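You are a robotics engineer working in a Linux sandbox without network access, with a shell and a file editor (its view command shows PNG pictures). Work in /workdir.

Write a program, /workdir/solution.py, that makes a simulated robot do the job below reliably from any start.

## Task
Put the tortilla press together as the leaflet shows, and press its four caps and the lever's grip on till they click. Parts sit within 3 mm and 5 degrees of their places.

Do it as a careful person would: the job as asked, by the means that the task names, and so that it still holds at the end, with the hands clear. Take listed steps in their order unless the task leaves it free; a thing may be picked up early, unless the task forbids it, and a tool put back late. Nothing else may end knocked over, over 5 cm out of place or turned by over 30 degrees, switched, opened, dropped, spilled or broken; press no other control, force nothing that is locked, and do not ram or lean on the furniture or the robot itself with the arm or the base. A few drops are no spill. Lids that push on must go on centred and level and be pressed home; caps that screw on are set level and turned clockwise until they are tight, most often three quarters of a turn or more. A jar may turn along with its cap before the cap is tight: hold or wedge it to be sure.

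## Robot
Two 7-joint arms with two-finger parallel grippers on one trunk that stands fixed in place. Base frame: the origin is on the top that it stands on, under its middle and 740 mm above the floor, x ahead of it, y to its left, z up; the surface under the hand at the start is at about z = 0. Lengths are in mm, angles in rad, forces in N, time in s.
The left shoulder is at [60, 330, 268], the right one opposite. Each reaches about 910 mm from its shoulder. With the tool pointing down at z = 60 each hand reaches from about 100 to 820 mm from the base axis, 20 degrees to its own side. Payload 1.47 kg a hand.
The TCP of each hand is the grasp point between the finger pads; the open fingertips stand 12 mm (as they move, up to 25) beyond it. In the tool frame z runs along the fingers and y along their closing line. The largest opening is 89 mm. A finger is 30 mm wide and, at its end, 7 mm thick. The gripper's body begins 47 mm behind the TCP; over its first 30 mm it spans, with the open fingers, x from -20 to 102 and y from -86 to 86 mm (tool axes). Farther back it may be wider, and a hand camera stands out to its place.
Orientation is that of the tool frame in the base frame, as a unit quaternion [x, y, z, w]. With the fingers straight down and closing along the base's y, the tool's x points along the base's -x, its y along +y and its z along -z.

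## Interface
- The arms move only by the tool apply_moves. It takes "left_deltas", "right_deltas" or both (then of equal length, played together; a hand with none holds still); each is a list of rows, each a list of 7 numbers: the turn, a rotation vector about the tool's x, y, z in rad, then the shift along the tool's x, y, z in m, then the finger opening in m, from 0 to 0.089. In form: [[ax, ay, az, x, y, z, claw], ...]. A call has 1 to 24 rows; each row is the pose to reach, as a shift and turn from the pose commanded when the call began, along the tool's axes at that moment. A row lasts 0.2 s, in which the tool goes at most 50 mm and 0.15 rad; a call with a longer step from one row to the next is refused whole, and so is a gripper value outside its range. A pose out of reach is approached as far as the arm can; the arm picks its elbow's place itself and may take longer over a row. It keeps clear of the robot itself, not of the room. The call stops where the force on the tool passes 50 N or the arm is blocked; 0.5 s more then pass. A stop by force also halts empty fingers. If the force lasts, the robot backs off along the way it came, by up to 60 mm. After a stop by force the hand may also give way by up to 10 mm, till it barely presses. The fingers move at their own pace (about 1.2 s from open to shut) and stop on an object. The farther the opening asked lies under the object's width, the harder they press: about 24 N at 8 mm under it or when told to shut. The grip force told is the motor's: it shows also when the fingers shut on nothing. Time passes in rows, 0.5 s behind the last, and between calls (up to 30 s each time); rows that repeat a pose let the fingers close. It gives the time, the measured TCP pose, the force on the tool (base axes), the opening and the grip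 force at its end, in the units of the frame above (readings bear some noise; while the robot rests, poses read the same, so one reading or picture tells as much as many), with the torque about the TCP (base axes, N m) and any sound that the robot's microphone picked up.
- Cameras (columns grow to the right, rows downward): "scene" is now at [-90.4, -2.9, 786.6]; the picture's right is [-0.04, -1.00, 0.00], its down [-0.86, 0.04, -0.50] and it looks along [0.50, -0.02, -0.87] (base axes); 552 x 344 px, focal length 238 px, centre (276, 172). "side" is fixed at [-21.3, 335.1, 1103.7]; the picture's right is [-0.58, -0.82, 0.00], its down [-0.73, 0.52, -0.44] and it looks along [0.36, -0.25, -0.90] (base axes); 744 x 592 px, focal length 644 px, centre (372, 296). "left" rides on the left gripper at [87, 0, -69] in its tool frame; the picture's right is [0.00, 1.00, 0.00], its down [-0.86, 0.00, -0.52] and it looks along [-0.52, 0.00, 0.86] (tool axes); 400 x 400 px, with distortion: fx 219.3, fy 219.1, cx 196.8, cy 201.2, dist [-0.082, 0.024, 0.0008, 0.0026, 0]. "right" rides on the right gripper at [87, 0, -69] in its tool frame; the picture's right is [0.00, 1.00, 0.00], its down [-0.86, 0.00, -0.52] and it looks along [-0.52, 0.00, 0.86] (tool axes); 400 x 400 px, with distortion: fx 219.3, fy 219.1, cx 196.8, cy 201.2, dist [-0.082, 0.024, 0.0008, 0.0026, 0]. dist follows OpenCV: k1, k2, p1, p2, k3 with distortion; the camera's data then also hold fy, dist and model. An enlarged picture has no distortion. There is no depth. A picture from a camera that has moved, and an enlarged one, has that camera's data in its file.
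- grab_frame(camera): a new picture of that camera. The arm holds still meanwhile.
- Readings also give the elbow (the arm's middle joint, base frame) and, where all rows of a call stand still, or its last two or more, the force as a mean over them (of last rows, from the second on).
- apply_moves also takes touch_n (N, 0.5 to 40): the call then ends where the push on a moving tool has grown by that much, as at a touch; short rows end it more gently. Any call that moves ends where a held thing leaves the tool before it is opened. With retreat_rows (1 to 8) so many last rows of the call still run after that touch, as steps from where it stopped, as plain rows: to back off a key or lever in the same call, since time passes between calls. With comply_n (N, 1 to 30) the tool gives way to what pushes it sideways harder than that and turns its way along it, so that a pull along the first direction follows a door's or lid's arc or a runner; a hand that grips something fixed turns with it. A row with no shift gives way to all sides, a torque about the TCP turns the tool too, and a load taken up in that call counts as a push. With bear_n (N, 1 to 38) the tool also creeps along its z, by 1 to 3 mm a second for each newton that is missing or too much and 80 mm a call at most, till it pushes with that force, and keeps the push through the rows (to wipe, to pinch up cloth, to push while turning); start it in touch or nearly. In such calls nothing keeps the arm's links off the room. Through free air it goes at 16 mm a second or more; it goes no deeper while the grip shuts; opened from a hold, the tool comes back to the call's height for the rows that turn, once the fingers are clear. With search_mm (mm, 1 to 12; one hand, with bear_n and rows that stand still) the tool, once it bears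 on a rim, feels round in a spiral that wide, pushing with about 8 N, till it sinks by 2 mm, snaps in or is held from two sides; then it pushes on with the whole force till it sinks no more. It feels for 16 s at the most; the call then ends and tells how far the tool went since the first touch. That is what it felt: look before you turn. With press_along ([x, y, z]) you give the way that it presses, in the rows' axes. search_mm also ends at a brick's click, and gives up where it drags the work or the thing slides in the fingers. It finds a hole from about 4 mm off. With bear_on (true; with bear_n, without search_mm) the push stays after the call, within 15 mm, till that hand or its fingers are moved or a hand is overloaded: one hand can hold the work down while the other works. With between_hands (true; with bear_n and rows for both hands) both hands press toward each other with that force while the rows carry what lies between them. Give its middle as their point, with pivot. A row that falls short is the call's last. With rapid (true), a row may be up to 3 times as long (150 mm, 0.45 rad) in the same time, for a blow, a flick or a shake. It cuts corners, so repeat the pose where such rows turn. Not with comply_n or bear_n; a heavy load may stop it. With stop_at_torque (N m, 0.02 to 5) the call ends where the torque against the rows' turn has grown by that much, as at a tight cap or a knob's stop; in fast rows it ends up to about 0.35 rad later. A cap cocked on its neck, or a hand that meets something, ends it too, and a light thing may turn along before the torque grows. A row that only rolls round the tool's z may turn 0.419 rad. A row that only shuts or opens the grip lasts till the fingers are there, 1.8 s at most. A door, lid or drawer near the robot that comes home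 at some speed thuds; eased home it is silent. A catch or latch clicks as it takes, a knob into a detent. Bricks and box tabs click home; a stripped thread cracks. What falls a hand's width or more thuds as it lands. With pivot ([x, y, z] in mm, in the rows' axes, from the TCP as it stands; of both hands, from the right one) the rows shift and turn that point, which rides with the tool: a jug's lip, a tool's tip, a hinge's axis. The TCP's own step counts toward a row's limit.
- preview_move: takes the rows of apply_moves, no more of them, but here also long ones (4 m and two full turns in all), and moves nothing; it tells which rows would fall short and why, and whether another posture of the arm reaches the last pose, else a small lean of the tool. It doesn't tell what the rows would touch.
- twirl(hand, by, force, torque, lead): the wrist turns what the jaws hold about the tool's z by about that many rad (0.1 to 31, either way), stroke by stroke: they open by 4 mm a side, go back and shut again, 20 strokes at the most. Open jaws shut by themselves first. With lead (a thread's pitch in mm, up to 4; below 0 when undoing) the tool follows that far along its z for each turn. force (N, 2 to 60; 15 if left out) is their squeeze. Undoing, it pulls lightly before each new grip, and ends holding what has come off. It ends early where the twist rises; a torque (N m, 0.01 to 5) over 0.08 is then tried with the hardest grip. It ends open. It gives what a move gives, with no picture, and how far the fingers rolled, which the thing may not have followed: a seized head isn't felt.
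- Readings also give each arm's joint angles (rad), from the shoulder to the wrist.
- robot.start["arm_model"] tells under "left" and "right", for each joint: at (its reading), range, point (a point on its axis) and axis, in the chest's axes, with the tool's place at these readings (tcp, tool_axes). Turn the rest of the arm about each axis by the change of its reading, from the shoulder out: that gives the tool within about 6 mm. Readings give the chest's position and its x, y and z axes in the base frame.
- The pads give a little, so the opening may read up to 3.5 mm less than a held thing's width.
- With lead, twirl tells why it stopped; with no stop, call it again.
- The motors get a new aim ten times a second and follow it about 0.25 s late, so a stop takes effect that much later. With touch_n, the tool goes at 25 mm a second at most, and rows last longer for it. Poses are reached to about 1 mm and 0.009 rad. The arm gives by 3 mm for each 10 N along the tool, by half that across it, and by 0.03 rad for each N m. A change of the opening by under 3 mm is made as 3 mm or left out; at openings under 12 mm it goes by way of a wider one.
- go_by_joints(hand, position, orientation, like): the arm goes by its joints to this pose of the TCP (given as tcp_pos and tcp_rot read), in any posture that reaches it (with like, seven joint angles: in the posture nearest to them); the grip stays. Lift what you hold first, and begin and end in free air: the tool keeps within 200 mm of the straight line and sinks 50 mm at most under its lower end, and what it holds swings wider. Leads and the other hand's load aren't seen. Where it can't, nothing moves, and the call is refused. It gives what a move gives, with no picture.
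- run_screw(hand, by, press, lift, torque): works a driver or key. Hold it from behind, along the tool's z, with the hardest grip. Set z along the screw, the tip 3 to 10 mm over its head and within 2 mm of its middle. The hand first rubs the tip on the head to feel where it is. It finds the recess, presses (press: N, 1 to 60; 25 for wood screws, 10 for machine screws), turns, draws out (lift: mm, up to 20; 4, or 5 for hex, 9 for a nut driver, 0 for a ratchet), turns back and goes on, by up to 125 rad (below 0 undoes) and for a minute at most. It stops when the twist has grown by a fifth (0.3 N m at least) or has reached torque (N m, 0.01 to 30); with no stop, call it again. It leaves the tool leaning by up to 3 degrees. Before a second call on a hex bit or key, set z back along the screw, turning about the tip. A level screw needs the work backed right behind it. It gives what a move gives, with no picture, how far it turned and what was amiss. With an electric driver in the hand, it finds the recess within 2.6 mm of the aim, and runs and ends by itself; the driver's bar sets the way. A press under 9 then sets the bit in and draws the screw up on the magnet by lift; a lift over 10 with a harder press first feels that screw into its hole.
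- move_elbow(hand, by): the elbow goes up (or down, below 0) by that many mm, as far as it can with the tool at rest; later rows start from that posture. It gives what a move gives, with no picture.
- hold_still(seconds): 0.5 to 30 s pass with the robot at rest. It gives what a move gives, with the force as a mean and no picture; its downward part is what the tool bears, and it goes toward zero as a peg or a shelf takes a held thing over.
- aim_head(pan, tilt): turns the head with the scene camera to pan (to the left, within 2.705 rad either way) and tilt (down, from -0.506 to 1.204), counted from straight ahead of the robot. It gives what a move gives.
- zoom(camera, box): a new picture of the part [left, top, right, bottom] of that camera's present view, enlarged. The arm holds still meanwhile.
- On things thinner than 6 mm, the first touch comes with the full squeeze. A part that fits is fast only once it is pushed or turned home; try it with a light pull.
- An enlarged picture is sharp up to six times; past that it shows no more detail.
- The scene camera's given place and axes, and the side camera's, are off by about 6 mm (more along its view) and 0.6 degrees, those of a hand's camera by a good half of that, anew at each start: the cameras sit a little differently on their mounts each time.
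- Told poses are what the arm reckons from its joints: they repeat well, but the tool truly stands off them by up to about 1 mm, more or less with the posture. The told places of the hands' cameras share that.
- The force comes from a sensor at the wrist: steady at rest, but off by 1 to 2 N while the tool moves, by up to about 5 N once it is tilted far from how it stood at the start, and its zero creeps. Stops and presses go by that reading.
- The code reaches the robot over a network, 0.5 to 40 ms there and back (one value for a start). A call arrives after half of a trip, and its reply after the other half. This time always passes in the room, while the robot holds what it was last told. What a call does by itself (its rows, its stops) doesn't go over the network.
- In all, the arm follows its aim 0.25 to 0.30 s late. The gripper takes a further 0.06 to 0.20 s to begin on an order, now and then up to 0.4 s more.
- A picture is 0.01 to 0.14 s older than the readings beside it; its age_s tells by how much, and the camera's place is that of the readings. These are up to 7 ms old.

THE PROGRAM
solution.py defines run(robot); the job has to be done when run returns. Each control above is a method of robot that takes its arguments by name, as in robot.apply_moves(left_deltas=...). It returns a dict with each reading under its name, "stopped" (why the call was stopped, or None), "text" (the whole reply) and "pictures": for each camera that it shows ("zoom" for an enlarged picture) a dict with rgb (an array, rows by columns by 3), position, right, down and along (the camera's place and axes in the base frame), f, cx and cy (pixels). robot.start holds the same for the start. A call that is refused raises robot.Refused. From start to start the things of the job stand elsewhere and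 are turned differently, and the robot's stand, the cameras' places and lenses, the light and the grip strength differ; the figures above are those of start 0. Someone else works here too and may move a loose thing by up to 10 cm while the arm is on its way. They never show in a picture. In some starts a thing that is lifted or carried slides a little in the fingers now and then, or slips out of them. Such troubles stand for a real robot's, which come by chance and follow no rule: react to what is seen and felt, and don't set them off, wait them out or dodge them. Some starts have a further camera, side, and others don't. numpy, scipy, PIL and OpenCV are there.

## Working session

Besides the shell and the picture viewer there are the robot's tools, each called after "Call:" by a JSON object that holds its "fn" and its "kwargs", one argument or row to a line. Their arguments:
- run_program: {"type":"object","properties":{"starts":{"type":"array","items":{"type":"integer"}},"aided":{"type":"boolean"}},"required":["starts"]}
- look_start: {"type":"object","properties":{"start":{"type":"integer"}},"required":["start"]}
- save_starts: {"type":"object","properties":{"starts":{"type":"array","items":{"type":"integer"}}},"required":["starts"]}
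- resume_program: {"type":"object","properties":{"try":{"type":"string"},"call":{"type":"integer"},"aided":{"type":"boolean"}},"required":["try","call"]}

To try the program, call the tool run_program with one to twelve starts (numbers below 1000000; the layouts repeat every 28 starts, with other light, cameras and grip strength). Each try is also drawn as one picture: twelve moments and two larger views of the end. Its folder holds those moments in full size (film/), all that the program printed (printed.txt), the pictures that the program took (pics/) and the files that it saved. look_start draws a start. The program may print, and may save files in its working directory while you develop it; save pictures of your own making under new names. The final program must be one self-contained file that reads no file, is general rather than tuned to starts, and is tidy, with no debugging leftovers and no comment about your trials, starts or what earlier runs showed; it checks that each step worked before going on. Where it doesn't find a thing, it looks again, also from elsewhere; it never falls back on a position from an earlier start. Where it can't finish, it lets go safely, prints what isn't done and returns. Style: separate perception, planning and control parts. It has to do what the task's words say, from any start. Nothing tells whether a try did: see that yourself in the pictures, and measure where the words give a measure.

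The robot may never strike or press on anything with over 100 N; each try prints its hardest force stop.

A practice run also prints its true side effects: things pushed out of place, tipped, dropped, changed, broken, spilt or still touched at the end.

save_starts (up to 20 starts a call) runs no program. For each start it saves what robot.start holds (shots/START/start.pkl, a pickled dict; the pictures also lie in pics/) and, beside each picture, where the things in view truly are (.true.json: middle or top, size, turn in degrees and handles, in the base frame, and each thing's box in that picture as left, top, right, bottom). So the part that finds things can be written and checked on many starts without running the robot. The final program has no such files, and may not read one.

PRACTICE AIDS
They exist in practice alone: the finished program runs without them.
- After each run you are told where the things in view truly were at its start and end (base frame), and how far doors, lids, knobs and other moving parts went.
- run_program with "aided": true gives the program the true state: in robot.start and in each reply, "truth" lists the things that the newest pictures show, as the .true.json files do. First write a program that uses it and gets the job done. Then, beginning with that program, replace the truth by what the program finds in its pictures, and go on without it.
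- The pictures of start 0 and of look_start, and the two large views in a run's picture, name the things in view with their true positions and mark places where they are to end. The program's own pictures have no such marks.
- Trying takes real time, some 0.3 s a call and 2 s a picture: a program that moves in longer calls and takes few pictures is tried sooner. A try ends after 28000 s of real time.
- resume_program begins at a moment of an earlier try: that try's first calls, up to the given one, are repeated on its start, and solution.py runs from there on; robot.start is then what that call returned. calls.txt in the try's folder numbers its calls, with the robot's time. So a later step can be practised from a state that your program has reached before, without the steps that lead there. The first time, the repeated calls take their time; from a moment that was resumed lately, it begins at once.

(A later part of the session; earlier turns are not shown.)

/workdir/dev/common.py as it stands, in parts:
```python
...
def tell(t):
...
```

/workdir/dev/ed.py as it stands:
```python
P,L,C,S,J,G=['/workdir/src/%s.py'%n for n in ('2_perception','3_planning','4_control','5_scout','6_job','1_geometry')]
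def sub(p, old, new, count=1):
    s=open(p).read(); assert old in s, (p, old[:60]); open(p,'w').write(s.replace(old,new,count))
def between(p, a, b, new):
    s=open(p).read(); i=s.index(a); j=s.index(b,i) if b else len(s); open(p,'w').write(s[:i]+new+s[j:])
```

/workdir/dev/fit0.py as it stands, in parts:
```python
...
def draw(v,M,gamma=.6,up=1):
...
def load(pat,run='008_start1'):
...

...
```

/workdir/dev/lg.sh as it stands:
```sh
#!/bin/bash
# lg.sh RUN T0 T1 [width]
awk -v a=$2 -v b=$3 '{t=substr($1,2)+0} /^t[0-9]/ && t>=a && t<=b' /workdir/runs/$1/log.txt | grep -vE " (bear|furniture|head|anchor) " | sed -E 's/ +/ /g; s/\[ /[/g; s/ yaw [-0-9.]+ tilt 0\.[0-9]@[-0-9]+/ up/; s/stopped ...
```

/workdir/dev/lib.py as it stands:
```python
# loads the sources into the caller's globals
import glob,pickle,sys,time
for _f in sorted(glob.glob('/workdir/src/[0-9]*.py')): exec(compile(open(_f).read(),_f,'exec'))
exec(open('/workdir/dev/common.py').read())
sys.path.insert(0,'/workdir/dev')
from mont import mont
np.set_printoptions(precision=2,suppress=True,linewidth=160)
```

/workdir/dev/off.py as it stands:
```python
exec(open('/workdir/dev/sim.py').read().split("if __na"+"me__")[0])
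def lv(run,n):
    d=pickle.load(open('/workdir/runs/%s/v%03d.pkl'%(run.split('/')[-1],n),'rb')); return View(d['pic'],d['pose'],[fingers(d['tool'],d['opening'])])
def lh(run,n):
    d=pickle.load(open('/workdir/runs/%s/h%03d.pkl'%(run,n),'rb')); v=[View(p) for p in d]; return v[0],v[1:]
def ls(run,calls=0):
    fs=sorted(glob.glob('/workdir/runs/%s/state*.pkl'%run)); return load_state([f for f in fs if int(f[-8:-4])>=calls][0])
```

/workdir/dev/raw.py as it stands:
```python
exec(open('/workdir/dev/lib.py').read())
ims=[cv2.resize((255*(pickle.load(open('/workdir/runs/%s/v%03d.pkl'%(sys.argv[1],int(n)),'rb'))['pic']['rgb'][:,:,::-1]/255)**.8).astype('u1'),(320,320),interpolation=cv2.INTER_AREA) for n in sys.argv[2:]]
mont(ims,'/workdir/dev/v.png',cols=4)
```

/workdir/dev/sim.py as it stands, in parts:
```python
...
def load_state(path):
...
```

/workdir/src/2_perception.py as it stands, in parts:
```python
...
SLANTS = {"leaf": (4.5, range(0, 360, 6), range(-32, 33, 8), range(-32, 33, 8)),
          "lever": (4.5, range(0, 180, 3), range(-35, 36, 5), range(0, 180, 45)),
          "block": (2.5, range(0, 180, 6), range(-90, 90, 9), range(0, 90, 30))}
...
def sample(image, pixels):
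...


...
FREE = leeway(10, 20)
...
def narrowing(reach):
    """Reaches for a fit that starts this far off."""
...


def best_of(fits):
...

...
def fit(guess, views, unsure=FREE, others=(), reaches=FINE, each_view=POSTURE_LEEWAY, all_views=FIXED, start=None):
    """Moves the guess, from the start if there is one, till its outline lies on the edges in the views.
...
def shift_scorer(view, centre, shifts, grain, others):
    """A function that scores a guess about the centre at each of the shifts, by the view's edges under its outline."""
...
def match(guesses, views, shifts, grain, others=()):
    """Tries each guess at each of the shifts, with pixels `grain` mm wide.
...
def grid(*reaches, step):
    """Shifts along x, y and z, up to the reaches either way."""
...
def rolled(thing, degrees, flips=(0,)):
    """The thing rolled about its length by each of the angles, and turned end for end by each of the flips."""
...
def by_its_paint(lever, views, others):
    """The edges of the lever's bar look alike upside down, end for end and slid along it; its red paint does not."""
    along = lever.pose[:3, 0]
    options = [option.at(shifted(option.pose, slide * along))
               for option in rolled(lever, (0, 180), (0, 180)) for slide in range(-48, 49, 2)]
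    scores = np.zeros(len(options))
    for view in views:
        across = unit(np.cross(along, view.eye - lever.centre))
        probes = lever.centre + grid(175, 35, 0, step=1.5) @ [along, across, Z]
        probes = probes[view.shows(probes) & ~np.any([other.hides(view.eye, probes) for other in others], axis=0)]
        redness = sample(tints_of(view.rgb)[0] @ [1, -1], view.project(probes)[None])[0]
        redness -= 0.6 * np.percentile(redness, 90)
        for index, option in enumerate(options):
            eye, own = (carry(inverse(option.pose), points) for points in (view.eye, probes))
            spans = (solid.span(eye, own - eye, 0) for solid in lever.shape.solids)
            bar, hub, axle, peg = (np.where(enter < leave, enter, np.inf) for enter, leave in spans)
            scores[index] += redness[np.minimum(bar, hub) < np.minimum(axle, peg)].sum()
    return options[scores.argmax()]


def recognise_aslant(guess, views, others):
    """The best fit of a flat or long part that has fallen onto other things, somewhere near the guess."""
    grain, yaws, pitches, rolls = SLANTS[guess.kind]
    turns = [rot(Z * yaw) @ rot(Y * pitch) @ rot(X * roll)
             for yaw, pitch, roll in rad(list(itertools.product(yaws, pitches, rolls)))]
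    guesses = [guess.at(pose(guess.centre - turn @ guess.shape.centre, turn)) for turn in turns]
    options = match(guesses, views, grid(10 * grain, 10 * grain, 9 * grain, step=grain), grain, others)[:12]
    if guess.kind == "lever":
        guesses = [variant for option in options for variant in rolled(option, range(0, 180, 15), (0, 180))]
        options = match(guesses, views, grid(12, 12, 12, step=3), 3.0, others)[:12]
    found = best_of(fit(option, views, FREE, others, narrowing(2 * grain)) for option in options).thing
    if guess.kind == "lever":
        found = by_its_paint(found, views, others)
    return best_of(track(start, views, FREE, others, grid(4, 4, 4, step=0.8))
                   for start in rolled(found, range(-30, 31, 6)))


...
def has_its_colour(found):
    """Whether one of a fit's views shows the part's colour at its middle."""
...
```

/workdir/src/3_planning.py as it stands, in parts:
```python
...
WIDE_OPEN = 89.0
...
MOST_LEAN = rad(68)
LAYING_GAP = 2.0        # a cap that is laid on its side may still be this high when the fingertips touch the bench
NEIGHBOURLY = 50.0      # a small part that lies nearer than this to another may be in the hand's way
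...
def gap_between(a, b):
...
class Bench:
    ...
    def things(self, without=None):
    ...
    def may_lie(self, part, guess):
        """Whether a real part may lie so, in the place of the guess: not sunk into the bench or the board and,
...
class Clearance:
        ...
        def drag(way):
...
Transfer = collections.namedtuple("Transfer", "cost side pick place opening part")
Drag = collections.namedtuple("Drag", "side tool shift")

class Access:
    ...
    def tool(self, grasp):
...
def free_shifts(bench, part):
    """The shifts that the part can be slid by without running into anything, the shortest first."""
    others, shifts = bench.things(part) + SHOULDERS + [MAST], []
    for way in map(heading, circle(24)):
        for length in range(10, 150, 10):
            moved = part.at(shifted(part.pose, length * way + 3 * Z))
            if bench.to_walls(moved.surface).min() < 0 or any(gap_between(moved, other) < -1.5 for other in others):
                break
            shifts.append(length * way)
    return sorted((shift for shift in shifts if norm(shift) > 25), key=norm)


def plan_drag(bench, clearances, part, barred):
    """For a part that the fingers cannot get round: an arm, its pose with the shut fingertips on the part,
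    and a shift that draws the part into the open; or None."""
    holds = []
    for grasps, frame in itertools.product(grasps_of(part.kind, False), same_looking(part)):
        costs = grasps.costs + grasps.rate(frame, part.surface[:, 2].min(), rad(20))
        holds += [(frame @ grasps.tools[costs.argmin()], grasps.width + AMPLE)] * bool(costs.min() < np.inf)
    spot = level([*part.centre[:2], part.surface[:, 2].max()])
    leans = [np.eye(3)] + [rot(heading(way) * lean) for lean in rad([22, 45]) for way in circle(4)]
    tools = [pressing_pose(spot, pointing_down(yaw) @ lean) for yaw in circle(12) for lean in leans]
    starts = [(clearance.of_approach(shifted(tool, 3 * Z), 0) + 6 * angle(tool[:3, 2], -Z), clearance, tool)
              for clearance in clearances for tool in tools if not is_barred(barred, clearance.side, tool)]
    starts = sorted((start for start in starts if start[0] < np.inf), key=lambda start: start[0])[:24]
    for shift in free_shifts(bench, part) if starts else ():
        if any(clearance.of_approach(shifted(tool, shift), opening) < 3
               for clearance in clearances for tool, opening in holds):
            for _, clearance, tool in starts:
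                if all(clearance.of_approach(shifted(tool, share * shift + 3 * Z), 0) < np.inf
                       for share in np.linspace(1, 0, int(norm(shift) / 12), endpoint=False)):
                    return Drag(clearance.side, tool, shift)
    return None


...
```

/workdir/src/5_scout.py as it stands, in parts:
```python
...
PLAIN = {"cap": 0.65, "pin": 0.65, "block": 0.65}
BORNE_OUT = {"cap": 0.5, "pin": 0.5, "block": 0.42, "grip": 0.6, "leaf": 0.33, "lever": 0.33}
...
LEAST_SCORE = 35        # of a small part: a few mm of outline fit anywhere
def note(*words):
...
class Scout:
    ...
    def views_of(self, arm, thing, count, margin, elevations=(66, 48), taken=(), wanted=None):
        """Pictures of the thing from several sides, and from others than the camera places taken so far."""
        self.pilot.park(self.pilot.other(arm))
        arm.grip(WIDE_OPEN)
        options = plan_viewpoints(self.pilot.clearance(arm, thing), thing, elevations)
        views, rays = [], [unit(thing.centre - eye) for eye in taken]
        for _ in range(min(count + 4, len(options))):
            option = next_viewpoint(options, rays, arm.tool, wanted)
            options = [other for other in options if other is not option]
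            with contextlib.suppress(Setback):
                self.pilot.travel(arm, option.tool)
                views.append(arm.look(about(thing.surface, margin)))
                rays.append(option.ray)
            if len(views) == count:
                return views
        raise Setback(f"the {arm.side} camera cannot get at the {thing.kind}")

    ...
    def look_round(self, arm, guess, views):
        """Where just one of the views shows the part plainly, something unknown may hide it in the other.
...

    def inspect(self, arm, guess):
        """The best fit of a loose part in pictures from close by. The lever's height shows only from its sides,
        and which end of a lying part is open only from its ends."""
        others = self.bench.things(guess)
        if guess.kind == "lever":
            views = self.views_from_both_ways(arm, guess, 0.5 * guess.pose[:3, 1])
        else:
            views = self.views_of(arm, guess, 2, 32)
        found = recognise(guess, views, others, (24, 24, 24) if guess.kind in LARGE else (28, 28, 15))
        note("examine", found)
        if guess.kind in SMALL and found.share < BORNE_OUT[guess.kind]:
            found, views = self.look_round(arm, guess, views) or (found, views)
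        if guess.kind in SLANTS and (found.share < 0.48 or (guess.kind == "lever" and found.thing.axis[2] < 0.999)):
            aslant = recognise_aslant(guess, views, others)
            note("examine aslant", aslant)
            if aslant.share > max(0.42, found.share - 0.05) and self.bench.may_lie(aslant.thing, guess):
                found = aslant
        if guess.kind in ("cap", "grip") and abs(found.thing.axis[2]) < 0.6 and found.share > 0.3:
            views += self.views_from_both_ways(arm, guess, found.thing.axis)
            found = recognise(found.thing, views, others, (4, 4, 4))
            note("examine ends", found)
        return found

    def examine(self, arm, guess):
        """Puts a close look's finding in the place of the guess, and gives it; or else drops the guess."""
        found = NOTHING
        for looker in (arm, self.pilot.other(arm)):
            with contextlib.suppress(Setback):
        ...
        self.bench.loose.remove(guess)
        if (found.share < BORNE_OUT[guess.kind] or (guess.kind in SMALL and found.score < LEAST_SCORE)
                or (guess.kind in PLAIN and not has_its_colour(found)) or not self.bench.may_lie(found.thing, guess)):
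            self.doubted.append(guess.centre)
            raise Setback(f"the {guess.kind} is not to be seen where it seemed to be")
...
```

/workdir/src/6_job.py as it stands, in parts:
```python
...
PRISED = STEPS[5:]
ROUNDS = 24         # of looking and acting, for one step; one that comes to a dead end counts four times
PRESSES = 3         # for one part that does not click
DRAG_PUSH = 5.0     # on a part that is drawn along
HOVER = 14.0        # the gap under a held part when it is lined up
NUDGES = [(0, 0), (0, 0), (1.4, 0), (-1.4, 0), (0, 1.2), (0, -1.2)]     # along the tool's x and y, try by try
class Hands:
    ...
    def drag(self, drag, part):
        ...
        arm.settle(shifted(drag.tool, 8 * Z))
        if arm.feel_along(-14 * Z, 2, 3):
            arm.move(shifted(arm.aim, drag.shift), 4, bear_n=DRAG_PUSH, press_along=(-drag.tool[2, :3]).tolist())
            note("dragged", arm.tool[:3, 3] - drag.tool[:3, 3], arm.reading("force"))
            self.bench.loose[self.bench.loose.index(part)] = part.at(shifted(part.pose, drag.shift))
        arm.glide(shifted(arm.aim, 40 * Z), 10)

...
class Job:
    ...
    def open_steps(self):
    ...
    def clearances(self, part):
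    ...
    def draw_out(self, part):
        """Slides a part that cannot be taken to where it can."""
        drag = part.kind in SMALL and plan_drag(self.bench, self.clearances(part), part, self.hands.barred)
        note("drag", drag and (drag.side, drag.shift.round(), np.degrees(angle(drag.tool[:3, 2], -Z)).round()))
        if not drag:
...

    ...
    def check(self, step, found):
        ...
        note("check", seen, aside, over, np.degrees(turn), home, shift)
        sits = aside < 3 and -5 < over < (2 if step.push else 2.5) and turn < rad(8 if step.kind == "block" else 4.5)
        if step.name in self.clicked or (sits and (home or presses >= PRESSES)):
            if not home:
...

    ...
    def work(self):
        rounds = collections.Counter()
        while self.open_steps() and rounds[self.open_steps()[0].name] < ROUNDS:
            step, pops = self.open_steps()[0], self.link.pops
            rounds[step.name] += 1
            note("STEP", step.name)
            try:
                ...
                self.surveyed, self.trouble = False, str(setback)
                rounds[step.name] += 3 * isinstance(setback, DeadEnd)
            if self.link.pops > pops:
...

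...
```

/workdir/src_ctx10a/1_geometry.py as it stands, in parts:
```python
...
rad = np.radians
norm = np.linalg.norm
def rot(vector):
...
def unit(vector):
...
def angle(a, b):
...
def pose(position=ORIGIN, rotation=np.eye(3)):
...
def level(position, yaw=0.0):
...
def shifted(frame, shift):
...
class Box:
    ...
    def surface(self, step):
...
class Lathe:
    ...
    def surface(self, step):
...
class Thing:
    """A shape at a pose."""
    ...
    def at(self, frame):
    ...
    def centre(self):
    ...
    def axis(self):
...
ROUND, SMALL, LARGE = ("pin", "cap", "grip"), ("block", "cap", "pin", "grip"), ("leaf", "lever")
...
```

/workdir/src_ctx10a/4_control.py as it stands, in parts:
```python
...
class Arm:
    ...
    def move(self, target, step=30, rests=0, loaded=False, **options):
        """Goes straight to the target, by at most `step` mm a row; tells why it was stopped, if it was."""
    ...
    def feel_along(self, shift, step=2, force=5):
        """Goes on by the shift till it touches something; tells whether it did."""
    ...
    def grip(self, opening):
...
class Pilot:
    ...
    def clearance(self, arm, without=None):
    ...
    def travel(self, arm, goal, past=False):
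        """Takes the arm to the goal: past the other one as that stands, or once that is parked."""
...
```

```bash
cd /workdir; grep -A22 "DROPPED block" runs/044_start206/log.txt | grep -v " spot \[[cg]" | sed -E 's/ +/ /g' | cut -c1-160 | head -20; grep -E "examine.*\[block|alone|look round" runs/044_start206/log.txt | sed -E 's/ +/ /g' | cut -c1-160 | sed -n 3,12p; echo; grep -A40 "DROPPED pin" runs/044_start205/log.txt | grep -vE " (spot|large|follow|STEP)" | sed -E 's/ +/ /g' | cut -c1-160 | tail -22; grep -B8 "cv2.error" runs/044_start201/log.txt | grep File | head
```

```text
t1103 c601 v98 DROPPED block from [364. 85. 137.] v 68 [([471.0, 58.0, 48.0], 127)]
t1103 c601 v98 SETBACK dropped
t1103 c601 v98 STEP wear block
t1111 c612 v98 follow base [base c[371.8 79.8 63.1] yaw -90.0 tilt 0.2@-51 sh 0.61 sc 805] [ 0.2 -0.1 0.1]
t1111 c612 v98 large [lever c[ 307.9 -120.8 36. ] yaw 180.0 tilt 0.1@-8 sh 0.24 sc -459]
t1124 c618 v100 examine [lever c[ 325.5 -120.2 36.4] yaw 179.9 tilt 0.0@-158 sh 0.44 sc 97]
t1124 c618 v100 examine aslant [lever c[ 368.6 -120.6 36.3] yaw -0.1 tilt 2.7@-86 sh 0.76 sc 589]
t1159 c626 v102 examine [block c[372.4 81.8 55.6] yaw 90.0 tilt 0.5@-82 sh 0.67 sc 109]
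t1159 c626 v102 SETBACK the block is not to be seen where it seemed to be
t1159 c626 v102 STEP wear block
t1165 c635 v102 follow base [base c[371.8 79.8 63.1] yaw -90.1 tilt 0.2@-49 sh 0.61 sc 833] [ 0.2 -0.1 0.1]
t1165 c635 v102 large [lever c[ 307.9 -120.8 36. ] yaw 180.0 tilt 0.1@-8 sh 0.24 sc -458]
t1179 c641 v104 examine [lever c[ 338. -119.7 35.8] yaw -0.1 tilt 0.2@-178 sh 0.47 sc 151]
t1179 c641 v104 examine aslant [lever c[ 368.6 -119.7 35.9] yaw -0.1 tilt 0.2@-177 sh 0.76 sc 585]
t1179 c641 v104 spot [block c[458.5 48.7 20.8] yaw 170.9 tilt 19.9@-13 sh 0.66 sc 26]
t1213 c648 v106 examine [block c[436.1 49.5 11.5] yaw 35.7 tilt 20.9@35 sh 0.79 sc 15]
t1213 c648 v106 SETBACK the block is not to be seen where it seemed to be
t968 c524 v85 look round [cap c[386.7 181.4 54.7] yaw 6.3 tilt 53.9@-90 sh 0.62 sc 54]
t1079 c585 v97 examine [block c[504.9 43.4 22.8] yaw 58.4 tilt 0.4@-101 sh 0.81 sc 297]
t1159 c626 v102 examine [block c[372.4 81.8 55.6] yaw 90.0 tilt 0.5@-82 sh 0.67 sc 109]
t1213 c648 v106 examine [block c[436.1 49.5 11.5] yaw 35.7 tilt 20.9@35 sh 0.79 sc 15]
t1273 c671 v110 examine [block c[430.7 76.5 13.8] yaw 100.0 tilt 12.0@100 sh 0.00 sc 0]
t1273 c671 v110 alone [block c[440.4 65.2 16.8] yaw 122.3 tilt 3.3@130 sh 0.58 sc 11]
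t1273 c671 v110 examine aslant [block c[449.1 64.3 41.2] yaw 29.8 tilt 60.4@-35 sh 0.44 sc 17]
t1292 c677 v112 examine [block c[376.8 76.8 86. ] yaw 89.8 tilt 13.9@-7 sh 0.72 sc 169]
t1334 c704 v119 examine [block c[447.3 109.1 33.7] yaw 91.4 tilt 4.1@40 sh 0.46 sc 33]
t1334 c704 v119 examine aslant [block c[447.3 108.9 31.5] yaw 90.1 tilt 1.1@170 sh 0.53 sc 62]

t312 c185 v35 before pick [pin c[ 186.7 -169.5 20.1] yaw 84.6 tilt 90.2@85 sh 0.93 sc 72] [-0. -0. 0.]
t318 c188 v35 picked 16.00 [ 0.1 -0.2 0.5][ 0.1 -0. 0.1]
t334 c196 v36 hold [pin c[ 282.2 -420.9 43.9] yaw 45.3 tilt 0.1@179 sh 0.81 sc 28] [ 0.2 -0. -0.4][-0. 0.1 -0. ]
t339 c198 v36 lowered True -0.81 [0. 0.1 0.7]
t355 c208 v38 examine [pin c[ 281.6 -421.3 13.8] yaw 0.0 tilt 0.1@53 sh 0.88 sc 135]
t355 c208 v38 plan pin c[ 281.6 -421.3 13.8] yaw 0.0 tilt 0.1@53 cost 2.5 right pick [ 281.6 -421.2 45.3] lean 0 place [ 363.7 -135.9 81.7] lean 0 open 32 True
t366 c216 v39 before pick [pin c[ 281.7 -421.1 13.8] yaw 22.5 tilt 0.1@53 sh 0.87 sc 64] [0.1 0.2 0. ]
t372 c220 v39 picked 16.00 [ 0.1 -0.2 0.7][0.1 0. 0.1]
t382 c228 v40 hold [pin c[ 363.7 -135.7 69.6] yaw 179.3 tilt 0.3@-143 sh 0.80 sc 36] [-0. 0.1 -0.2][-0. 0.2 0. ]
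t382 c228 v40 anchor [base c[364.5 -53. 63.1] yaw -90.4 tilt 0.0@-104 sh 0.71 sc 124] [ 0.2 0.3 -0. ]
t386 c230 v40 lowered True 2.95 [ 0.4 -0.9 1.3]
t398 c241 v42 examine [pin c[ 363.8 -135.4 42.9] yaw -1.2 tilt 5.1@-4 sh 0.68 sc 66]
t398 c241 v42 check [base c[364.3 -53.5 63.2] yaw -90.4 tilt 0.0@-110 sh 0.65 sc 218] 0.61 -0.23 5.09 True [-0.6 0.1 -0.2]
t411 c249 v42 touch True -0.45
t411 c249 v42 bear [-0.3 -0.2 0.5] 80.80
t412 c250 v42 bear [ 0.3 -1.3 4. ] 80.70
t414 c251 v42 bear [-0.6 -0.4 6.1] 80.60
t415 c252 v42 bear [-1.5 -1.2 10.5] 80.70
t416 c253 v42 bear [-0.8 -1.6 12.1] 80.60
t427 c262 v44 examine [pin c[ 362.5 -135.9 43.1] yaw 1.2 tilt 5.6@-4 sh 0.69 sc 69]
t427 c262 v44 check [base c[364. -53.6 63.2] yaw -90.4 tilt 0.0@-56 sh 0.66 sc 226] 0.88 -0.07 5.58 True [-0.1 -0.9 -0.1]
t440 c270 v44 touch True -0.52
  File "solution.py", line 667, in recognise_aslant
  File "solution.py", line 645, in by_its_paint
  File "solution.py", line 395, in sample
```

```bash
cd /workdir; export OMP_NUM_THREADS=1; cat > /tmp/a.py <<'E'
import pickle
for n in (42,44,46,48,50,54):
    d=pickle.load(open('/workdir/runs/044_start205/v%03d.pkl'%n,'rb')); print(n,[(t['name'],t['centre'],t['yaw'],t['tilt']) for t in d['truth'] if t['name'] in('thickness pin','press base')])
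E
python /tmp/a.py; bash dev/lg.sh 044_start205 428 620 150 | grep -vE " (spot|large|follow|STEP)" | head -24; python dev/raw.py 044_start205 41 42 43 44
```

```text
42 [('press base', [365.0, -53.0, 61.0], -90.0, 0), ('thickness pin', [365.0, -135.0, 43.0], -152.0, 0)]
44 [('press base', [364.0, -54.0, 61.0], -90.0, 0), ('thickness pin', [363.0, -136.0, 43.0], -153.0, 0)]
46 [('press base', [364.0, -54.0, 61.0], -91.0, 0), ('thickness pin', [362.0, -136.0, 43.0], -153.0, 0)]
48 [('press base', [364.0, -54.0, 61.0], -91.0, 0), ('thickness pin', [362.0, -136.0, 43.0], -153.0, 0)]
50 [('press base', [364.0, -54.0, 61.0], -91.0, 0), ('thickness pin', [362.0, -136.0, 43.0], -153.0, 0)]
54 [('press base', [364.0, -54.0, 61.0], -91.0, 0), ('thickness pin', [362.0, -136.0, 43.0], -153.0, 0)]
t440 c270 v44 touch True -0.52
t455 c283 v46 examine [pin c[362. -136. 43.5] yaw 1.2 tilt 5.0@-4 sh 0.70 sc 76]
t455 c283 v46 check [base c[363.9 -54.9 62.7] up sh 0.49 sc 54] 1.43 0.86 4.99 True [-1.4 -0.4 0.9]
t468 c291 v46 touch True -1.12
t482 c303 v48 examine [pin c[361.8 -136.2 43.6] yaw 1.2 tilt 5.3@-8 sh 0.72 sc 81]
t482 c303 v48 check [base c[364.2 -55.1 62.8] up sh 0.52 sc 58] 1.85 0.92 5.31 True [-1.3 -1.3 0.9]
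t482 c303 v48 slow plan 119.22
t482 c303 v48 plan None None False
t482 c303 v48 drag None
t482 c303 v48 SETBACK there is no way to take the pin
t542 c331 v54 calibrate [base c[363.4 -54. 63.4] up sh 0.56 sc 2500] [-0.6 0.3 -0.2][0. 0.1 -0.1] [0.49, 0.47, 0.57, 0.52, 0.63, 0.68]
t565 c338 v56 examine [pin c[361.6 -135.9 43.1] yaw -1.4 tilt 5.6@-5 sh 0.67 sc 60]
t565 c338 v56 check [base c[363.3 -53.8 63.3] up sh 0.65 sc 216] 0.95 -0.29 5.64 True [-0.4 -0.9 -0.3]
t565 c338 v56 slow plan 112.85
t565 c338 v56 plan None None False
t565 c338 v56 drag None
t565 c338 v56 SETBACK there is no way to take the pin
t617 c354 v58 examine [pin c[361.9 -136.3 43.8] yaw -1.3 tilt 5.6@-2 sh 0.70 sc 75]
t617 c354 v58 check [base c[363.6 -54. 63.7] up sh 0.65 sc 218] 0.86 0.02 5.59 True [-0.2 -0.8 0. ]
t617 c354 v58 slow plan 99.00
t617 c354 v58 plan None None False
t617 c354 v58 drag None
t617 c354 v58 SETBACK there is no way to take the pin
```

View /workdir/dev/v.png

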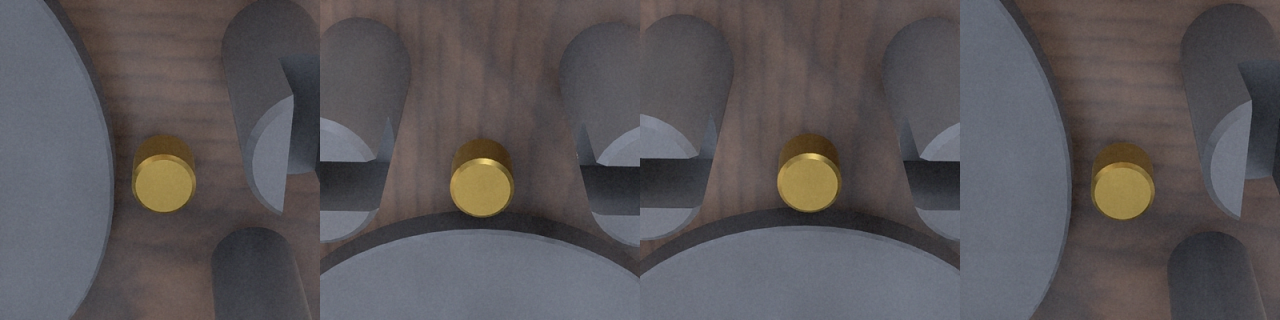

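```bash
cd /workdir; cat > /tmp/a.py <<'E'
import glob,re,collections,numpy as np
res=collections.defaultdict(list)
for f in sorted(glob.glob('/workdir/runs/0[234]*/log.txt')):
    step=None
    for l in open(f):
        m=re.match(r't\d+ c\d+ v\d+ STEP (.*)',l)
        if m: step=m[1]
        m=re.match(r't(\d+) c\d+ v\d+ check \[.*sc \S+\] (\S+) (\S+) (\S+) (\w+)',l)
        if m and step: res[re.sub(r' \d','',step)].append((float(m[2]),float(m[3]),float(m[4]),m[5],f.split('/')[-2],m[1]))
for k,r in res.items():
    a=np.array([x[:3] for x in r if x[0]<4 and -5<x[1]<3 and x[2]<10])
    print(k,len(r),len(a),'aside',np.percentile(a[:,0],[50,95,100]).round(1),'over',np.percentile(a[:,1],[0,5,50,95,100]).round(1),'turn',np.percentile(a[:,2],[50,90,95,100]).round(1))
    print('   ',[x for x in r if x[0]<4 and -5<x[1]<3 and 3.2<x[2]<10 and '044_start205' not in x[4]][:6])
E
python /tmp/a.py; grep -E "check|examine.*\[block|DROPPED|plan|hold|lowered" runs/044_start206/log.txt | sed -n '/DROPPED block/,$p' | sed -E 's/ +/ /g' | cut -c1-160 | sed -n 7,32p
```

```text
thickness pin 89 70 aside [0.6 1.  1.8] over [-1.  -0.5 -0.   0.4  0.9] turn [0.3 5.1 5.6 5.6]
    [(0.19, 0.02, 5.49, 'True', '037_start177', '252')]
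leaf 59 57 aside [0.7 1.6 2.7] over [-0.9 -0.5  0.   0.9  1.2] turn [0.5 1.1 1.2 1.3]
    []
cap on the short posts 101 101 aside [0.2 0.4 2. ] over [-0.9 -0.5 -0.1  0.5  1. ] turn [0.2 0.4 0.5 0.8]
    []
wear block 57 53 aside [0.6 1.  2.1] over [-2.8 -0.4  0.7  1.1  2. ] turn [0.8 2.8 4.1 7.8]
    [(0.82, 0.48, 5.28, 'True', '022_start78', '474'), (0.95, 1.0, 7.79, 'True', '029_start108', '451'), (1.11, 0.63, 5.34, 'True', '033_start141', '800'), (2.09, -2.53, 3.35, 'True', '035_start141', '378'), (0.72, -2.79, 3.3, 'True', '042_start201', '1442')]
lever 51 49 aside [0.6 1.3 2.7] over [-0.7  0.   0.3  0.6  0.8] turn [0.2 0.4 0.6 3.2]
    []
cap on the tall posts 96 93 aside [0.1 0.4 0.6] over [-1.  -0.5 -0.1  0.6  1.2] turn [0.2 0.5 0.6 1. ]
    []
grip 44 44 aside [0.3 0.6 1. ] over [-2.7 -2.3 -0.3  0.1  0.4] turn [0.3 0.7 0.9 2. ]
    []
t1334 c704 v119 examine [block c[447.3 109.1 33.7] yaw 91.4 tilt 4.1@40 sh 0.46 sc 33]
t1334 c704 v119 examine aslant [block c[447.3 108.9 31.5] yaw 90.1 tilt 1.1@170 sh 0.53 sc 62]
t1375 c729 v126 examine [block c[461.2 49.8 4.3] yaw 29.5 tilt 38.9@27 sh 0.94 sc 44]
t1443 c773 v138 examine [block c[455.9 60.1 25.9] yaw 30.2 tilt 43.8@-15 sh 0.49 sc 33]
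t1499 c796 v142 examine [block c[372.2 80.9 65.6] yaw -89.6 tilt 3.7@-84 sh 0.62 sc 100]
t1576 c842 v154 examine [block c[504.6 19.1 -2.8] yaw 90.0 tilt 11.3@179 sh 0.71 sc 90]
t1709 c932 v176 examine [block c[457.5 57.2 23.5] yaw 29.8 tilt 41.8@-1 sh 0.60 sc 64]
t1719 c938 v178 examine [block c[376.5 89.3 86.3] yaw 90.6 tilt 15.5@7 sh 0.70 sc 189]
t1762 c965 v185 examine [block c[447.4 110. 33.4] yaw 91.4 tilt 4.2@36 sh 0.43 sc 17]
t1762 c965 v185 examine aslant [block c[447.4 109.8 30.9] yaw 90.0 tilt 1.2@-175 sh 0.63 sc 94]
t1810 c990 v192 examine [block c[505.4 16.6 -2.8] yaw 90.1 tilt 13.5@-180 sh 0.71 sc 93]
t1883 c1034 v204 examine [block c[458.6 40.5 16.4] yaw 29.7 tilt 42.2@59 sh 0.62 sc 53]
t1915 c1057 v208 examine [block c[431.4 76.1 13.8] yaw 100.0 tilt 12.0@100 sh 0.00 sc 0]
t1915 c1057 v208 examine aslant [block c[455.4 68.1 35.4] yaw 29.7 tilt 61.0@-35 sh 0.44 sc 24]
t1934 c1063 v210 examine [block c[376. 81. 66.] yaw 89.4 tilt 3.9@-58 sh 0.83 sc 186]
t2002 c1109 v222 examine [block c[463.2 53.4 1.2] yaw 30.1 tilt 37.4@17 sh 0.93 sc 38]
t2070 c1153 v234 examine [block c[456.4 60.2 26.1] yaw 30.2 tilt 43.7@-15 sh 0.47 sc 26]
t2070 c1153 v234 examine aslant [block c[455. 56.9 27. ] yaw 29.7 tilt 42.2@-2 sh 0.58 sc 71]
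t2164 c1205 v246 examine [block c[430.3 76.8 26.8] yaw 100.0 tilt 12.0@-80 sh 0.00 sc 0]
t2172 c1211 v248 examine aslant [block c[438. 57.2 32.1] yaw 31.1 tilt 63.9@-21 sh 0.48 sc 18]
t2191 c1217 v250 examine [block c[373.8 84.6 68.1] yaw 89.7 tilt 13.2@40 sh 0.50 sc 41]
t2230 c1244 v257 examine [block c[447.1 108.4 32.7] yaw 91.3 tilt 3.6@42 sh 0.46 sc 32]
t2230 c1244 v257 examine aslant [block c[447.2 108.9 30.9] yaw 90.1 tilt 1.0@166 sh 0.59 sc 81]
t2266 c1267 v261 examine [block c[430.4 76.1 26.8] yaw 100.0 tilt 12.0@-80 sh 0.00 sc 0]
t2275 c1273 v263 examine aslant [block c[448.7 63.2 42.3] yaw 29.8 tilt 57.8@-32 sh 0.43 sc 16]
t2292 c1279 v265 examine [block c[375.9 86.8 75.1] yaw 90.1 tilt 19.9@-178 sh 0.55 sc 106]
```

```bash
cd /workdir; bash dev/lg.sh 044_start206 2700 2990 170 | grep -vE " (spot \[[cg]|large|follow|STEP)" | tail -24; python dev/raw.py 044_start206 105 106 125 126
```

```text
t2784 c1586 v345 examine [lever c[338. -119.8 35.9] up sh 0.49 sc 202]
t2784 c1586 v345 spot [block c[458.7 48.8 20.8] yaw 170.7 tilt 19.4@-14 sh 0.65 sc 25]
t2795 c1593 v347 examine [block c[430.7 76.8 25.8] yaw 100.0 tilt 12.0@-80 sh 0.00 sc 0]
t2795 c1593 v347 alone [block c[463.2 50.2 16.6] yaw 30.3 tilt 42.0@-15 sh 0.69 sc 42]
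t2804 c1599 v349 look round [block c[465.3 51.5 15.5] yaw 30.3 tilt 46.3@-12 sh 0.58 sc 52]
t2804 c1599 v349 examine aslant [block c[456.4 67.6 34.8] yaw 29.7 tilt 58.1@-32 sh 0.45 sc 29]
t2825 c1605 v351 examine [block c[374.6 86.7 75.6] yaw 89.7 tilt 9.2@-20 sh 0.59 sc 138]
t2858 c1625 v356 spot [block c[451.1 56.2 44.9] yaw -0.9 tilt 31.8@-118 sh 0.58 sc 42]
t2867 c1632 v358 examine [block c[443.2 77.7 45. ] yaw 90.3 tilt 52.2@1 sh 0.32 sc -33]
t2867 c1632 v358 alone [block c[471.6 56.3 43.7] yaw 30.5 tilt 50.6@-23 sh 0.77 sc 136]
t2876 c1638 v360 look round [block c[472.2 57.8 47.9] yaw 29.8 tilt 53.4@-25 sh 0.81 sc 299]
t2884 c1644 v362 examine [block c[472. 58.1 48.4] yaw 29.7 tilt 52.6@-24 sh 0.85 sc 283]
t2884 c1644 v362 plan block c[472. 58.1 48.4] yaw 29.7 tilt 52.6@-24 cost 4.1 left pick [478.7 46.9 67.8] lean 34 place [360.4 -239.2 31. ] lean 30 open 38 False
t2898 c1651 v363 before pick [block c[472.4 57.6 48.4] yaw 29.8 tilt 52.6@-24 sh 0.89 sc 98] [0.4 -0.5 0. ]
t2903 c1654 v363 picked 21.90 [0. 0.5 -0.3][-0.1 0.1 -0.1]
t2919 c1662 v364 hold [block c[352.3 -246.9 40.1] up sh 0.98 sc 54] [-0.7 0. 1.1][0. -0.3 0. ]
t2924 c1664 v364 lowered True -0.47 [0.2 -0.4 0.9]
t2935 c1674 v366 examine [block c[352.6 -247.8 11.3] up sh 0.79 sc 265]
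t2935 c1674 v366 plan block c[352.6 -247.8 11.3] up cost 1.3 left pick [352.5 -247.5 39.2] lean 1 place [373. 81.9 101.4] lean 0 open 38 True
t2944 c1681 v367 before pick [block c[352.8 -247.8 11.3] up sh 0.94 sc 143] [0.1 0. -0.1]
t2949 c1684 v367 picked 21.90 [-0.5 -0. 0.3][-0.1 0.1 -0.1]
t2958 c1692 v368 hold [block c[373. 82.1 99.2] up sh 0.84 sc 77] [0.1 0. 0.3][-0.1 -0.1 0.1]
t2962 c1694 v368 lowered True 0.63 [-0.6 0. 1.2]
t2970 c1698 v368 END {'wear block': 'the block is not to be seen', 'lever': 'not begun', 'cap 1 on the tall posts': 'not begun', 'c cpu 870.19
```

View /workdir/dev/v.png

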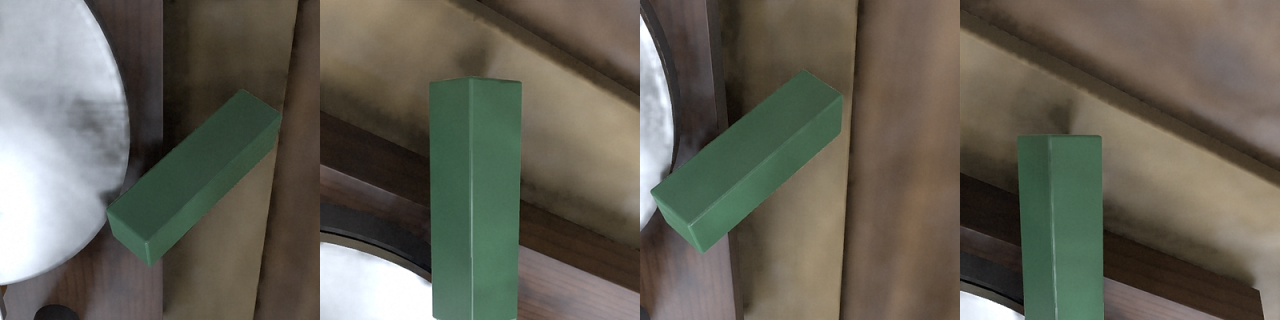

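```bash
cd /workdir; export OMP_NUM_THREADS=1 OPENBLAS_NUM_THREADS=1; cp -r src src_ctx10b; cat > /tmp/e.py <<'E'
exec(open('/workdir/dev/ed.py').read())
# pin tolerance
sub(J,'''        sits = aside < 3 and -5 < over < (2 if step.push else 2.5) and turn < rad(8 if step.kind == "block" else 4.5)
''','''        sits = aside < 3 and -5 < over < (2 if step.push else 2.5) and turn < rad(MOST_TURN.get(step.kind, 4.5))
''')
sub(J,'''ROUNDS = 24         # of looking and acting, for one step; one that comes to a dead end counts four times
''','''MOST_TURN = {"pin": 10, "block": 10}    # their turn shows poorly, and their seats hold them straight
PATIENCE = 48       # with one step: a round of looking and acting takes 1 of it, a setback 1 more, a dead end 5
''')
sub(J,'''        rounds = collections.Counter()
        while self.open_steps() and rounds[self.open_steps()[0].name] < ROUNDS:''','''        spent = collections.Counter()
        while self.open_steps() and spent[self.open_steps()[0].name] < PATIENCE:''')
sub(J,'            rounds[step.name] += 1\n','            spent[step.name] += 1\n')
sub(J,'rounds[step.name] += 3 * isinstance(setback, DeadEnd)','spent[step.name] += 5 if isinstance(setback, DeadEnd) else 1')
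# open the fingers only at the viewpoint
sub(S,'''        arm.grip(WIDE_OPEN)
        options = plan_viewpoints''','''        options = plan_viewpoints''')
sub(S,'''                self.pilot.travel(arm, option.tool)
''','''                self.pilot.travel(arm, option.tool)
                arm.grip(WIDE_OPEN)
''')
# aslant search: what hides the guess need not hide the part
sub(P,'''grid(10 * grain, 10 * grain, 9 * grain, step=grain), grain, others)[:12]''','''grid(10 * grain, 10 * grain, 12 * grain, step=grain), grain)[:12]''')
sub(P,'''        redness = sample(''','''        if not len(probes):
            continue
        redness = sample(''')
between(S,'''        if guess.kind in SMALL and found.share < BORNE_OUT[guess.kind]:''','''        if guess.kind in ("cap", "grip") and abs''','''        if guess.kind in SMALL and not self.is_borne_out(found, guess):
            found, views = self.look_round(arm, guess, views) or (found, views)
        share = found.share * self.is_borne_out(found, guess)
        if guess.kind in SLANTS and (share < 0.48 or (guess.kind == "lever" and found.thing.axis[2] < 0.999)):
            aslant = recognise_aslant(guess, views, others)
            note("examine aslant", aslant)
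            if aslant.share > max(0.42, share - 0.05) and self.is_borne_out(aslant, guess):
                found = aslant
''')
between(S,'''        if (found.share < BORNE_OUT[guess.kind] or''','''            self.doubted.append''','''        if not self.is_borne_out(found, guess):
''')
sub(S,'''    def inspect(self, arm, guess):''','''    def is_borne_out(self, found, guess):
        """Whether a fit from close by shows a real part of the guess's kind."""
        return (found.share > BORNE_OUT[guess.kind] and (guess.kind in LARGE or found.score > LEAST_SCORE)
                and (guess.kind not in PLAIN or has_its_colour(found)) and self.bench.may_lie(found.thing, guess))

    def inspect(self, arm, guess):''')
# drags of any part
sub(L,'''    return sorted((shift for shift in shifts if norm(shift) > 25), key=norm)''','''    return sorted(shifts, key=norm)''')
sub(L,'''    spot = level([*part.centre[:2], part.surface[:, 2].max()])
''','''    spot = level([*part.centre[:2], part.surface[norm((part.surface - part.centre)[:, :2], axis=1) < 22, 2].max()])
''')
sub(L,'''               for clearance in clearances for tool, opening in holds):
''','''               for clearance in clearances for tool, opening in holds):
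            stroke = shift + DRAG_LAG * unit(shift)
''')
sub(L,'''shifted(tool, share * shift + 3 * Z), 0) < np.inf
                       for share in np.linspace(1, 0, int(norm(shift) / 12), endpoint=False)):
                    return Drag(clearance.side, tool, shift)''','''shifted(tool, share * stroke + 3 * Z), 0) < np.inf
                       for share in np.linspace(1, 0, int(norm(stroke) / 9), endpoint=False)):
                    return Drag(clearance.side, tool, stroke)''')
sub(L,'''LAYING_GAP =''','''DRAG_LAG = 9.0          # how far a part that is drawn along stays behind the fingertips
LAYING_GAP =''')
sub(L,'and a shift that draws the part into the open','and a stroke that draws the part into the open')
sub(L,'"side tool shift"','"side tool stroke"')
sub(J,'''        if arm.feel_along(-14 * Z, 2, 3):
            arm.move(shifted(arm.aim, drag.shift), 4, bear_n=DRAG_PUSH, press_along=(-drag.tool[2, :3]).tolist())''','''        if arm.feel_along(-24 * Z, 2, 3):
            arm.move(shifted(arm.aim, drag.stroke), 4, bear_n=10 if part.kind in LARGE else 5,
                     press_along=(-drag.tool[2, :3]).tolist())''')
sub(J,'shifted(part.pose, drag.shift))','shifted(part.pose, drag.stroke))')
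sub(J,'''DRAG_PUSH = 5.0     # on a part that is drawn along
''','')
sub(J,'drag = part.kind in SMALL and plan_drag','drag = plan_drag')
sub(J,'drag.shift.round()','drag.stroke.round()')
E
python /tmp/e.py; sed -i 's/d\.shift/d.stroke/g' dev/r2.py; cat > /tmp/a.py <<'E'
exec(open('/workdir/dev/off.py').read())
run='044_start206'; job=ls(run,640); b=job.bench; b.loose=[t for t in b.loose if t.kind!='block']
g=Thing('block',level([458.5,48.7,20.8],3))
for a in (105,109,125,137,207):
    vs=[lv(run,a),lv(run,a+1)]; t0=time.time(); f=recognise_aslant(g,vs,b.things()); print(a,tell(f.thing),round(f.share,2),round(f.score),job.scout.is_borne_out(f,g),round(time.time()-t0))
for s in ('201','204'):
    run='044_start'+s; job=load_state(sorted(glob.glob('/workdir/runs/%s/state*.pkl'%run))[-1]); b=job.bench
    part=[t for t in b.loose if t.kind=='lever'][0]
    t0=time.time(); d=plan_drag(b,job.clearances(part),part,[])
    print(s,tell(part),[(t.kind,round(gap_between(part,t),1)) for t in b.things(part) if gap_between(part,t)<60],d and (d.side,d.stroke.round(),np.degrees(angle(d.tool[:3,2],-Z)).round()),round(time.time()-t0))
E
python /tmp/a.py; grep -n -m1 "no way" runs/044_start20[14]/log.txt
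```

```text
105 block c[442.   30.1  32.2] yaw 19.6 tilt 83.0@-45 0.37 -8 False 3
109 block c[429.5  66.7  16.5] yaw -117.6 tilt 94.6@-150 0.87 21 False 3
125 block c[422.6  74.   26.6] yaw -7.2 tilt 89.9@-98 0.6 20 False 3
137 block c[471.7  58.   48.2] yaw 29.8 tilt 52.7@-24 0.82 264 True 3
207 block c[433.9  74.   19.1] yaw -110.3 tilt 88.9@-5 0.58 21 False 3
201 lever c[ 368.7 -275.5   28.1] yaw 7.6 tilt 0.1@-152 [('base', np.float64(0.3)), ('pin', np.float64(52.2)), ('leaf', np.float64(49.9)), ('stands', np.float64(7.0)), ('board', np.float64(1.3))] None 3
204 lever c[ 367.9 -128.2   27.7] yaw 1.7 tilt 0.2@-169 [('base', np.float64(11.9)), ('pin', np.float64(56.4)), ('leaf', np.float64(55.9)), ('stands', np.float64(10.6)), ('board', np.float64(1.6))] ('right', array([59.,  0.,  0.]), np.float64(0.0)) 5
runs/044_start201/log.txt:384:t1596 c1042 v164 SETBACK there is no way to take the lever
runs/044_start204/log.txt:293:t1236 c757 v117 SETBACK there is no way to take the lever
```

```bash
cd /workdir; export OMP_NUM_THREADS=1 OPENBLAS_NUM_THREADS=1; cat > /tmp/a.py <<'E'
exec(open('/workdir/dev/off.py').read())
run='044_start206'; job=ls(run,640); b=job.bench; b.loose=[t for t in b.loose if t.kind!='block']
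g=Thing('block',level([458.5,48.7,20.8],3))
T=recognise_aslant(g,[lv(run,137),lv(run,138)],b.things()).thing
vs=[lv(run,105),lv(run,106)]
f=fit(T,vs,FREE,b.things()); print(tell(f.thing),f.share,f.score)
grain, yaws, pitches, rolls = SLANTS['block']
turns = [rot(Z * yaw) @ rot(Y * pitch) @ rot(X * roll) for yaw, pitch, roll in rad(list(itertools.product(yaws, pitches, rolls)))]
guesses = [g.at(pose(g.centre, turn)) for turn in turns]
sh=grid(25,25,30,step=grain)
o=match(guesses,vs,sh,grain)
for t in o[:5]: print(tell(t))
sc=[shift_scorer(v,g.centre,sh,grain,()) for v in vs]
T0=T.at(shifted(T.pose,g.centre-T.centre)); s=[x(T0) for x in sc]; print('true',sum(s).max(),g.centre+sh[sum(s).argmax()],[x.max() for x in s])
T0=o[0].at(shifted(o[0].pose,g.centre-o[0].centre)); s=[x(T0) for x in sc]; print('best',sum(s).max(),[x.max() for x in s])
cv2.imwrite('/workdir/dev/v.png',np.hstack([draw(v,[T,o[0]],scale=450/v.rgb.shape[0]) for v in vs]))
E
python /tmp/a.py
```

```text
block c[471.8  58.   47.7] yaw 29.8 tilt 52.3@-24 0.7726656291398291 237.50690233569122
block c[448.5  73.7  50.8] yaw 54.0 tilt 66.1@-55
block c[433.5  73.7  20.8] yaw 108.0 tilt 81.0@-72
block c[448.5  73.7  50.8] yaw 48.0 tilt 66.1@-61
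block c[433.5  71.2  20.8] yaw 60.0 tilt 90.0@-60
block c[433.5  71.2  20.8] yaw 90.0 tilt 90.0@-60
true -17.761562 [468.5  56.2  50.8] [np.float32(-13.469393), np.float32(-2.1103852)]
best -2.8575602 [np.float32(-15.0023985), np.float32(24.927887)]
```

View /workdir/dev/v.png

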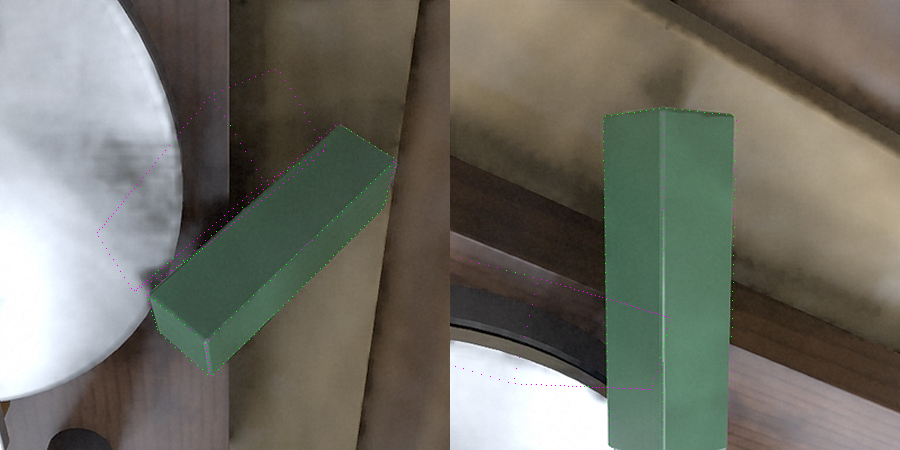

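```bash
cd /workdir; export OMP_NUM_THREADS=1 OPENBLAS_NUM_THREADS=1; cat > /tmp/e.py <<'E'
exec(open('/workdir/dev/ed.py').read())
between(P,'''    guesses = [guess.at(pose(guess.centre - turn @ guess.shape.centre, turn)) for turn in turns]
    options = match(guesses, views, grid(10''','''    found = best_of(fit(option, views, FREE, others, narrowing(2 * grain))''','''    options = []
    for centre in guess.centre + np.outer((0, -8, 8, 16), grain * Z):       # it looks larger the higher it lies
        if 0 < centre[2] < 130:
            guesses = [guess.at(pose(centre - turn @ guess.shape.centre, turn)) for turn in turns]
            options += match(guesses, views, grid(10 * grain, 10 * grain, 4 * grain, step=grain), grain)[:6]
    if guess.kind == "lever":
        options = [match(rolled(option, range(0, 180, 15), (0, 180)), views, grid(12, 12, 12, step=3), 3.0, others)[0]
                   for option in options]
''')
E
python /tmp/e.py; sed -n '/^def recognise_aslant/,/^def find_in_hand/p' src/2_perception.py; cat > /tmp/a.py <<'E'
exec(open('/workdir/dev/off.py').read())
run='044_start206'; job=ls(run,640); b=job.bench; b.loose=[t for t in b.loose if t.kind!='block']
g=Thing('block',level([458.5,48.7,20.8],3))
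for a in (105,109,125,137,207):
    vs=[lv(run,a),lv(run,a+1)]; t0=time.time(); f=recognise_aslant(g,vs,b.things()); print(a,tell(f.thing),round(f.share,2),round(f.score),job.scout.is_borne_out(f,g),round(time.time()-t0))
E
python /tmp/a.py; cat dev/a2.py
```

```text
def recognise_aslant(guess, views, others):
    """The best fit of a flat or long part that has fallen onto other things, somewhere near the guess."""
    grain, yaws, pitches, rolls = SLANTS[guess.kind]
    turns = [rot(Z * yaw) @ rot(Y * pitch) @ rot(X * roll)
             for yaw, pitch, roll in rad(list(itertools.product(yaws, pitches, rolls)))]
    options = []
    for centre in guess.centre + np.outer((0, -8, 8, 16), grain * Z):       # it looks larger the higher it lies
        if 0 < centre[2] < 130:
            guesses = [guess.at(pose(centre - turn @ guess.shape.centre, turn)) for turn in turns]
            options += match(guesses, views, grid(10 * grain, 10 * grain, 4 * grain, step=grain), grain)[:6]
    if guess.kind == "lever":
        options = [match(rolled(option, range(0, 180, 15), (0, 180)), views, grid(12, 12, 12, step=3), 3.0, others)[0]
                   for option in options]
    found = best_of(fit(option, views, FREE, others, narrowing(2 * grain)) for option in options).thing
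    if guess.kind == "lever":
        found = by_its_paint(found, views, others)
    return best_of(track(start, views, FREE, others, grid(4, 4, 4, step=0.8))
                   for start in rolled(found, range(-30, 31, 6)))


def find_in_hand(held, tool, view, others):
105 block c[445.8  71.1  52.7] yaw 51.3 tilt 72.9@-47 0.42 8 False 8
109 block c[429.5  66.7  16.5] yaw -117.6 tilt 94.6@-150 0.87 21 False 8
125 block c[452.2  44.8  12.7] yaw 29.7 tilt 39.0@26 0.83 52 False 8
137 block c[471.7  58.   48.2] yaw 29.8 tilt 52.7@-24 0.82 264 True 8
207 block c[433.9  74.   19.1] yaw -110.3 tilt 88.9@-5 0.58 21 False 9
exec(open('/workdir/dev/off.py').read()); cv2.setNumThreads(1)
cases=[('033_start154',415,(65,66),'(359,-39,47) 111 125'),('033_start141',588,(102,103),'(332,45,81) -64 48'),('033_start141',588,(106,107),'same'),('033_start141',496,(92,93),'(327,43,78) -58 5'),('033_start141',546,(97,98),'(371,85,106) -89 8')]
ims=[]; note=print
for run,c,vs,truth in cases:
    job=ls(run,c); b=job.bench; views=[lv(run,n) for n in vs]
    gs=[t for t in b.loose if t.kind=='lever']; arm=job.holder()
    guess=gs[0] if gs else b.fallen(arm.held.at(arm.tool@arm.held.pose))
    t0=time.time(); f=recognise_aslant(guess,views,b.things(guess)); print(truth,'|',tell(f.thing),'%.2f'%f.share,'%.0fs'%(time.time()-t0),flush=True)
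    ims+=[cv2.resize(draw(v,[f.thing]),(320,320),interpolation=cv2.INTER_AREA) for v in f.views]
mont(ims[:4],'/workdir/dev/v.png',cols=4)
```

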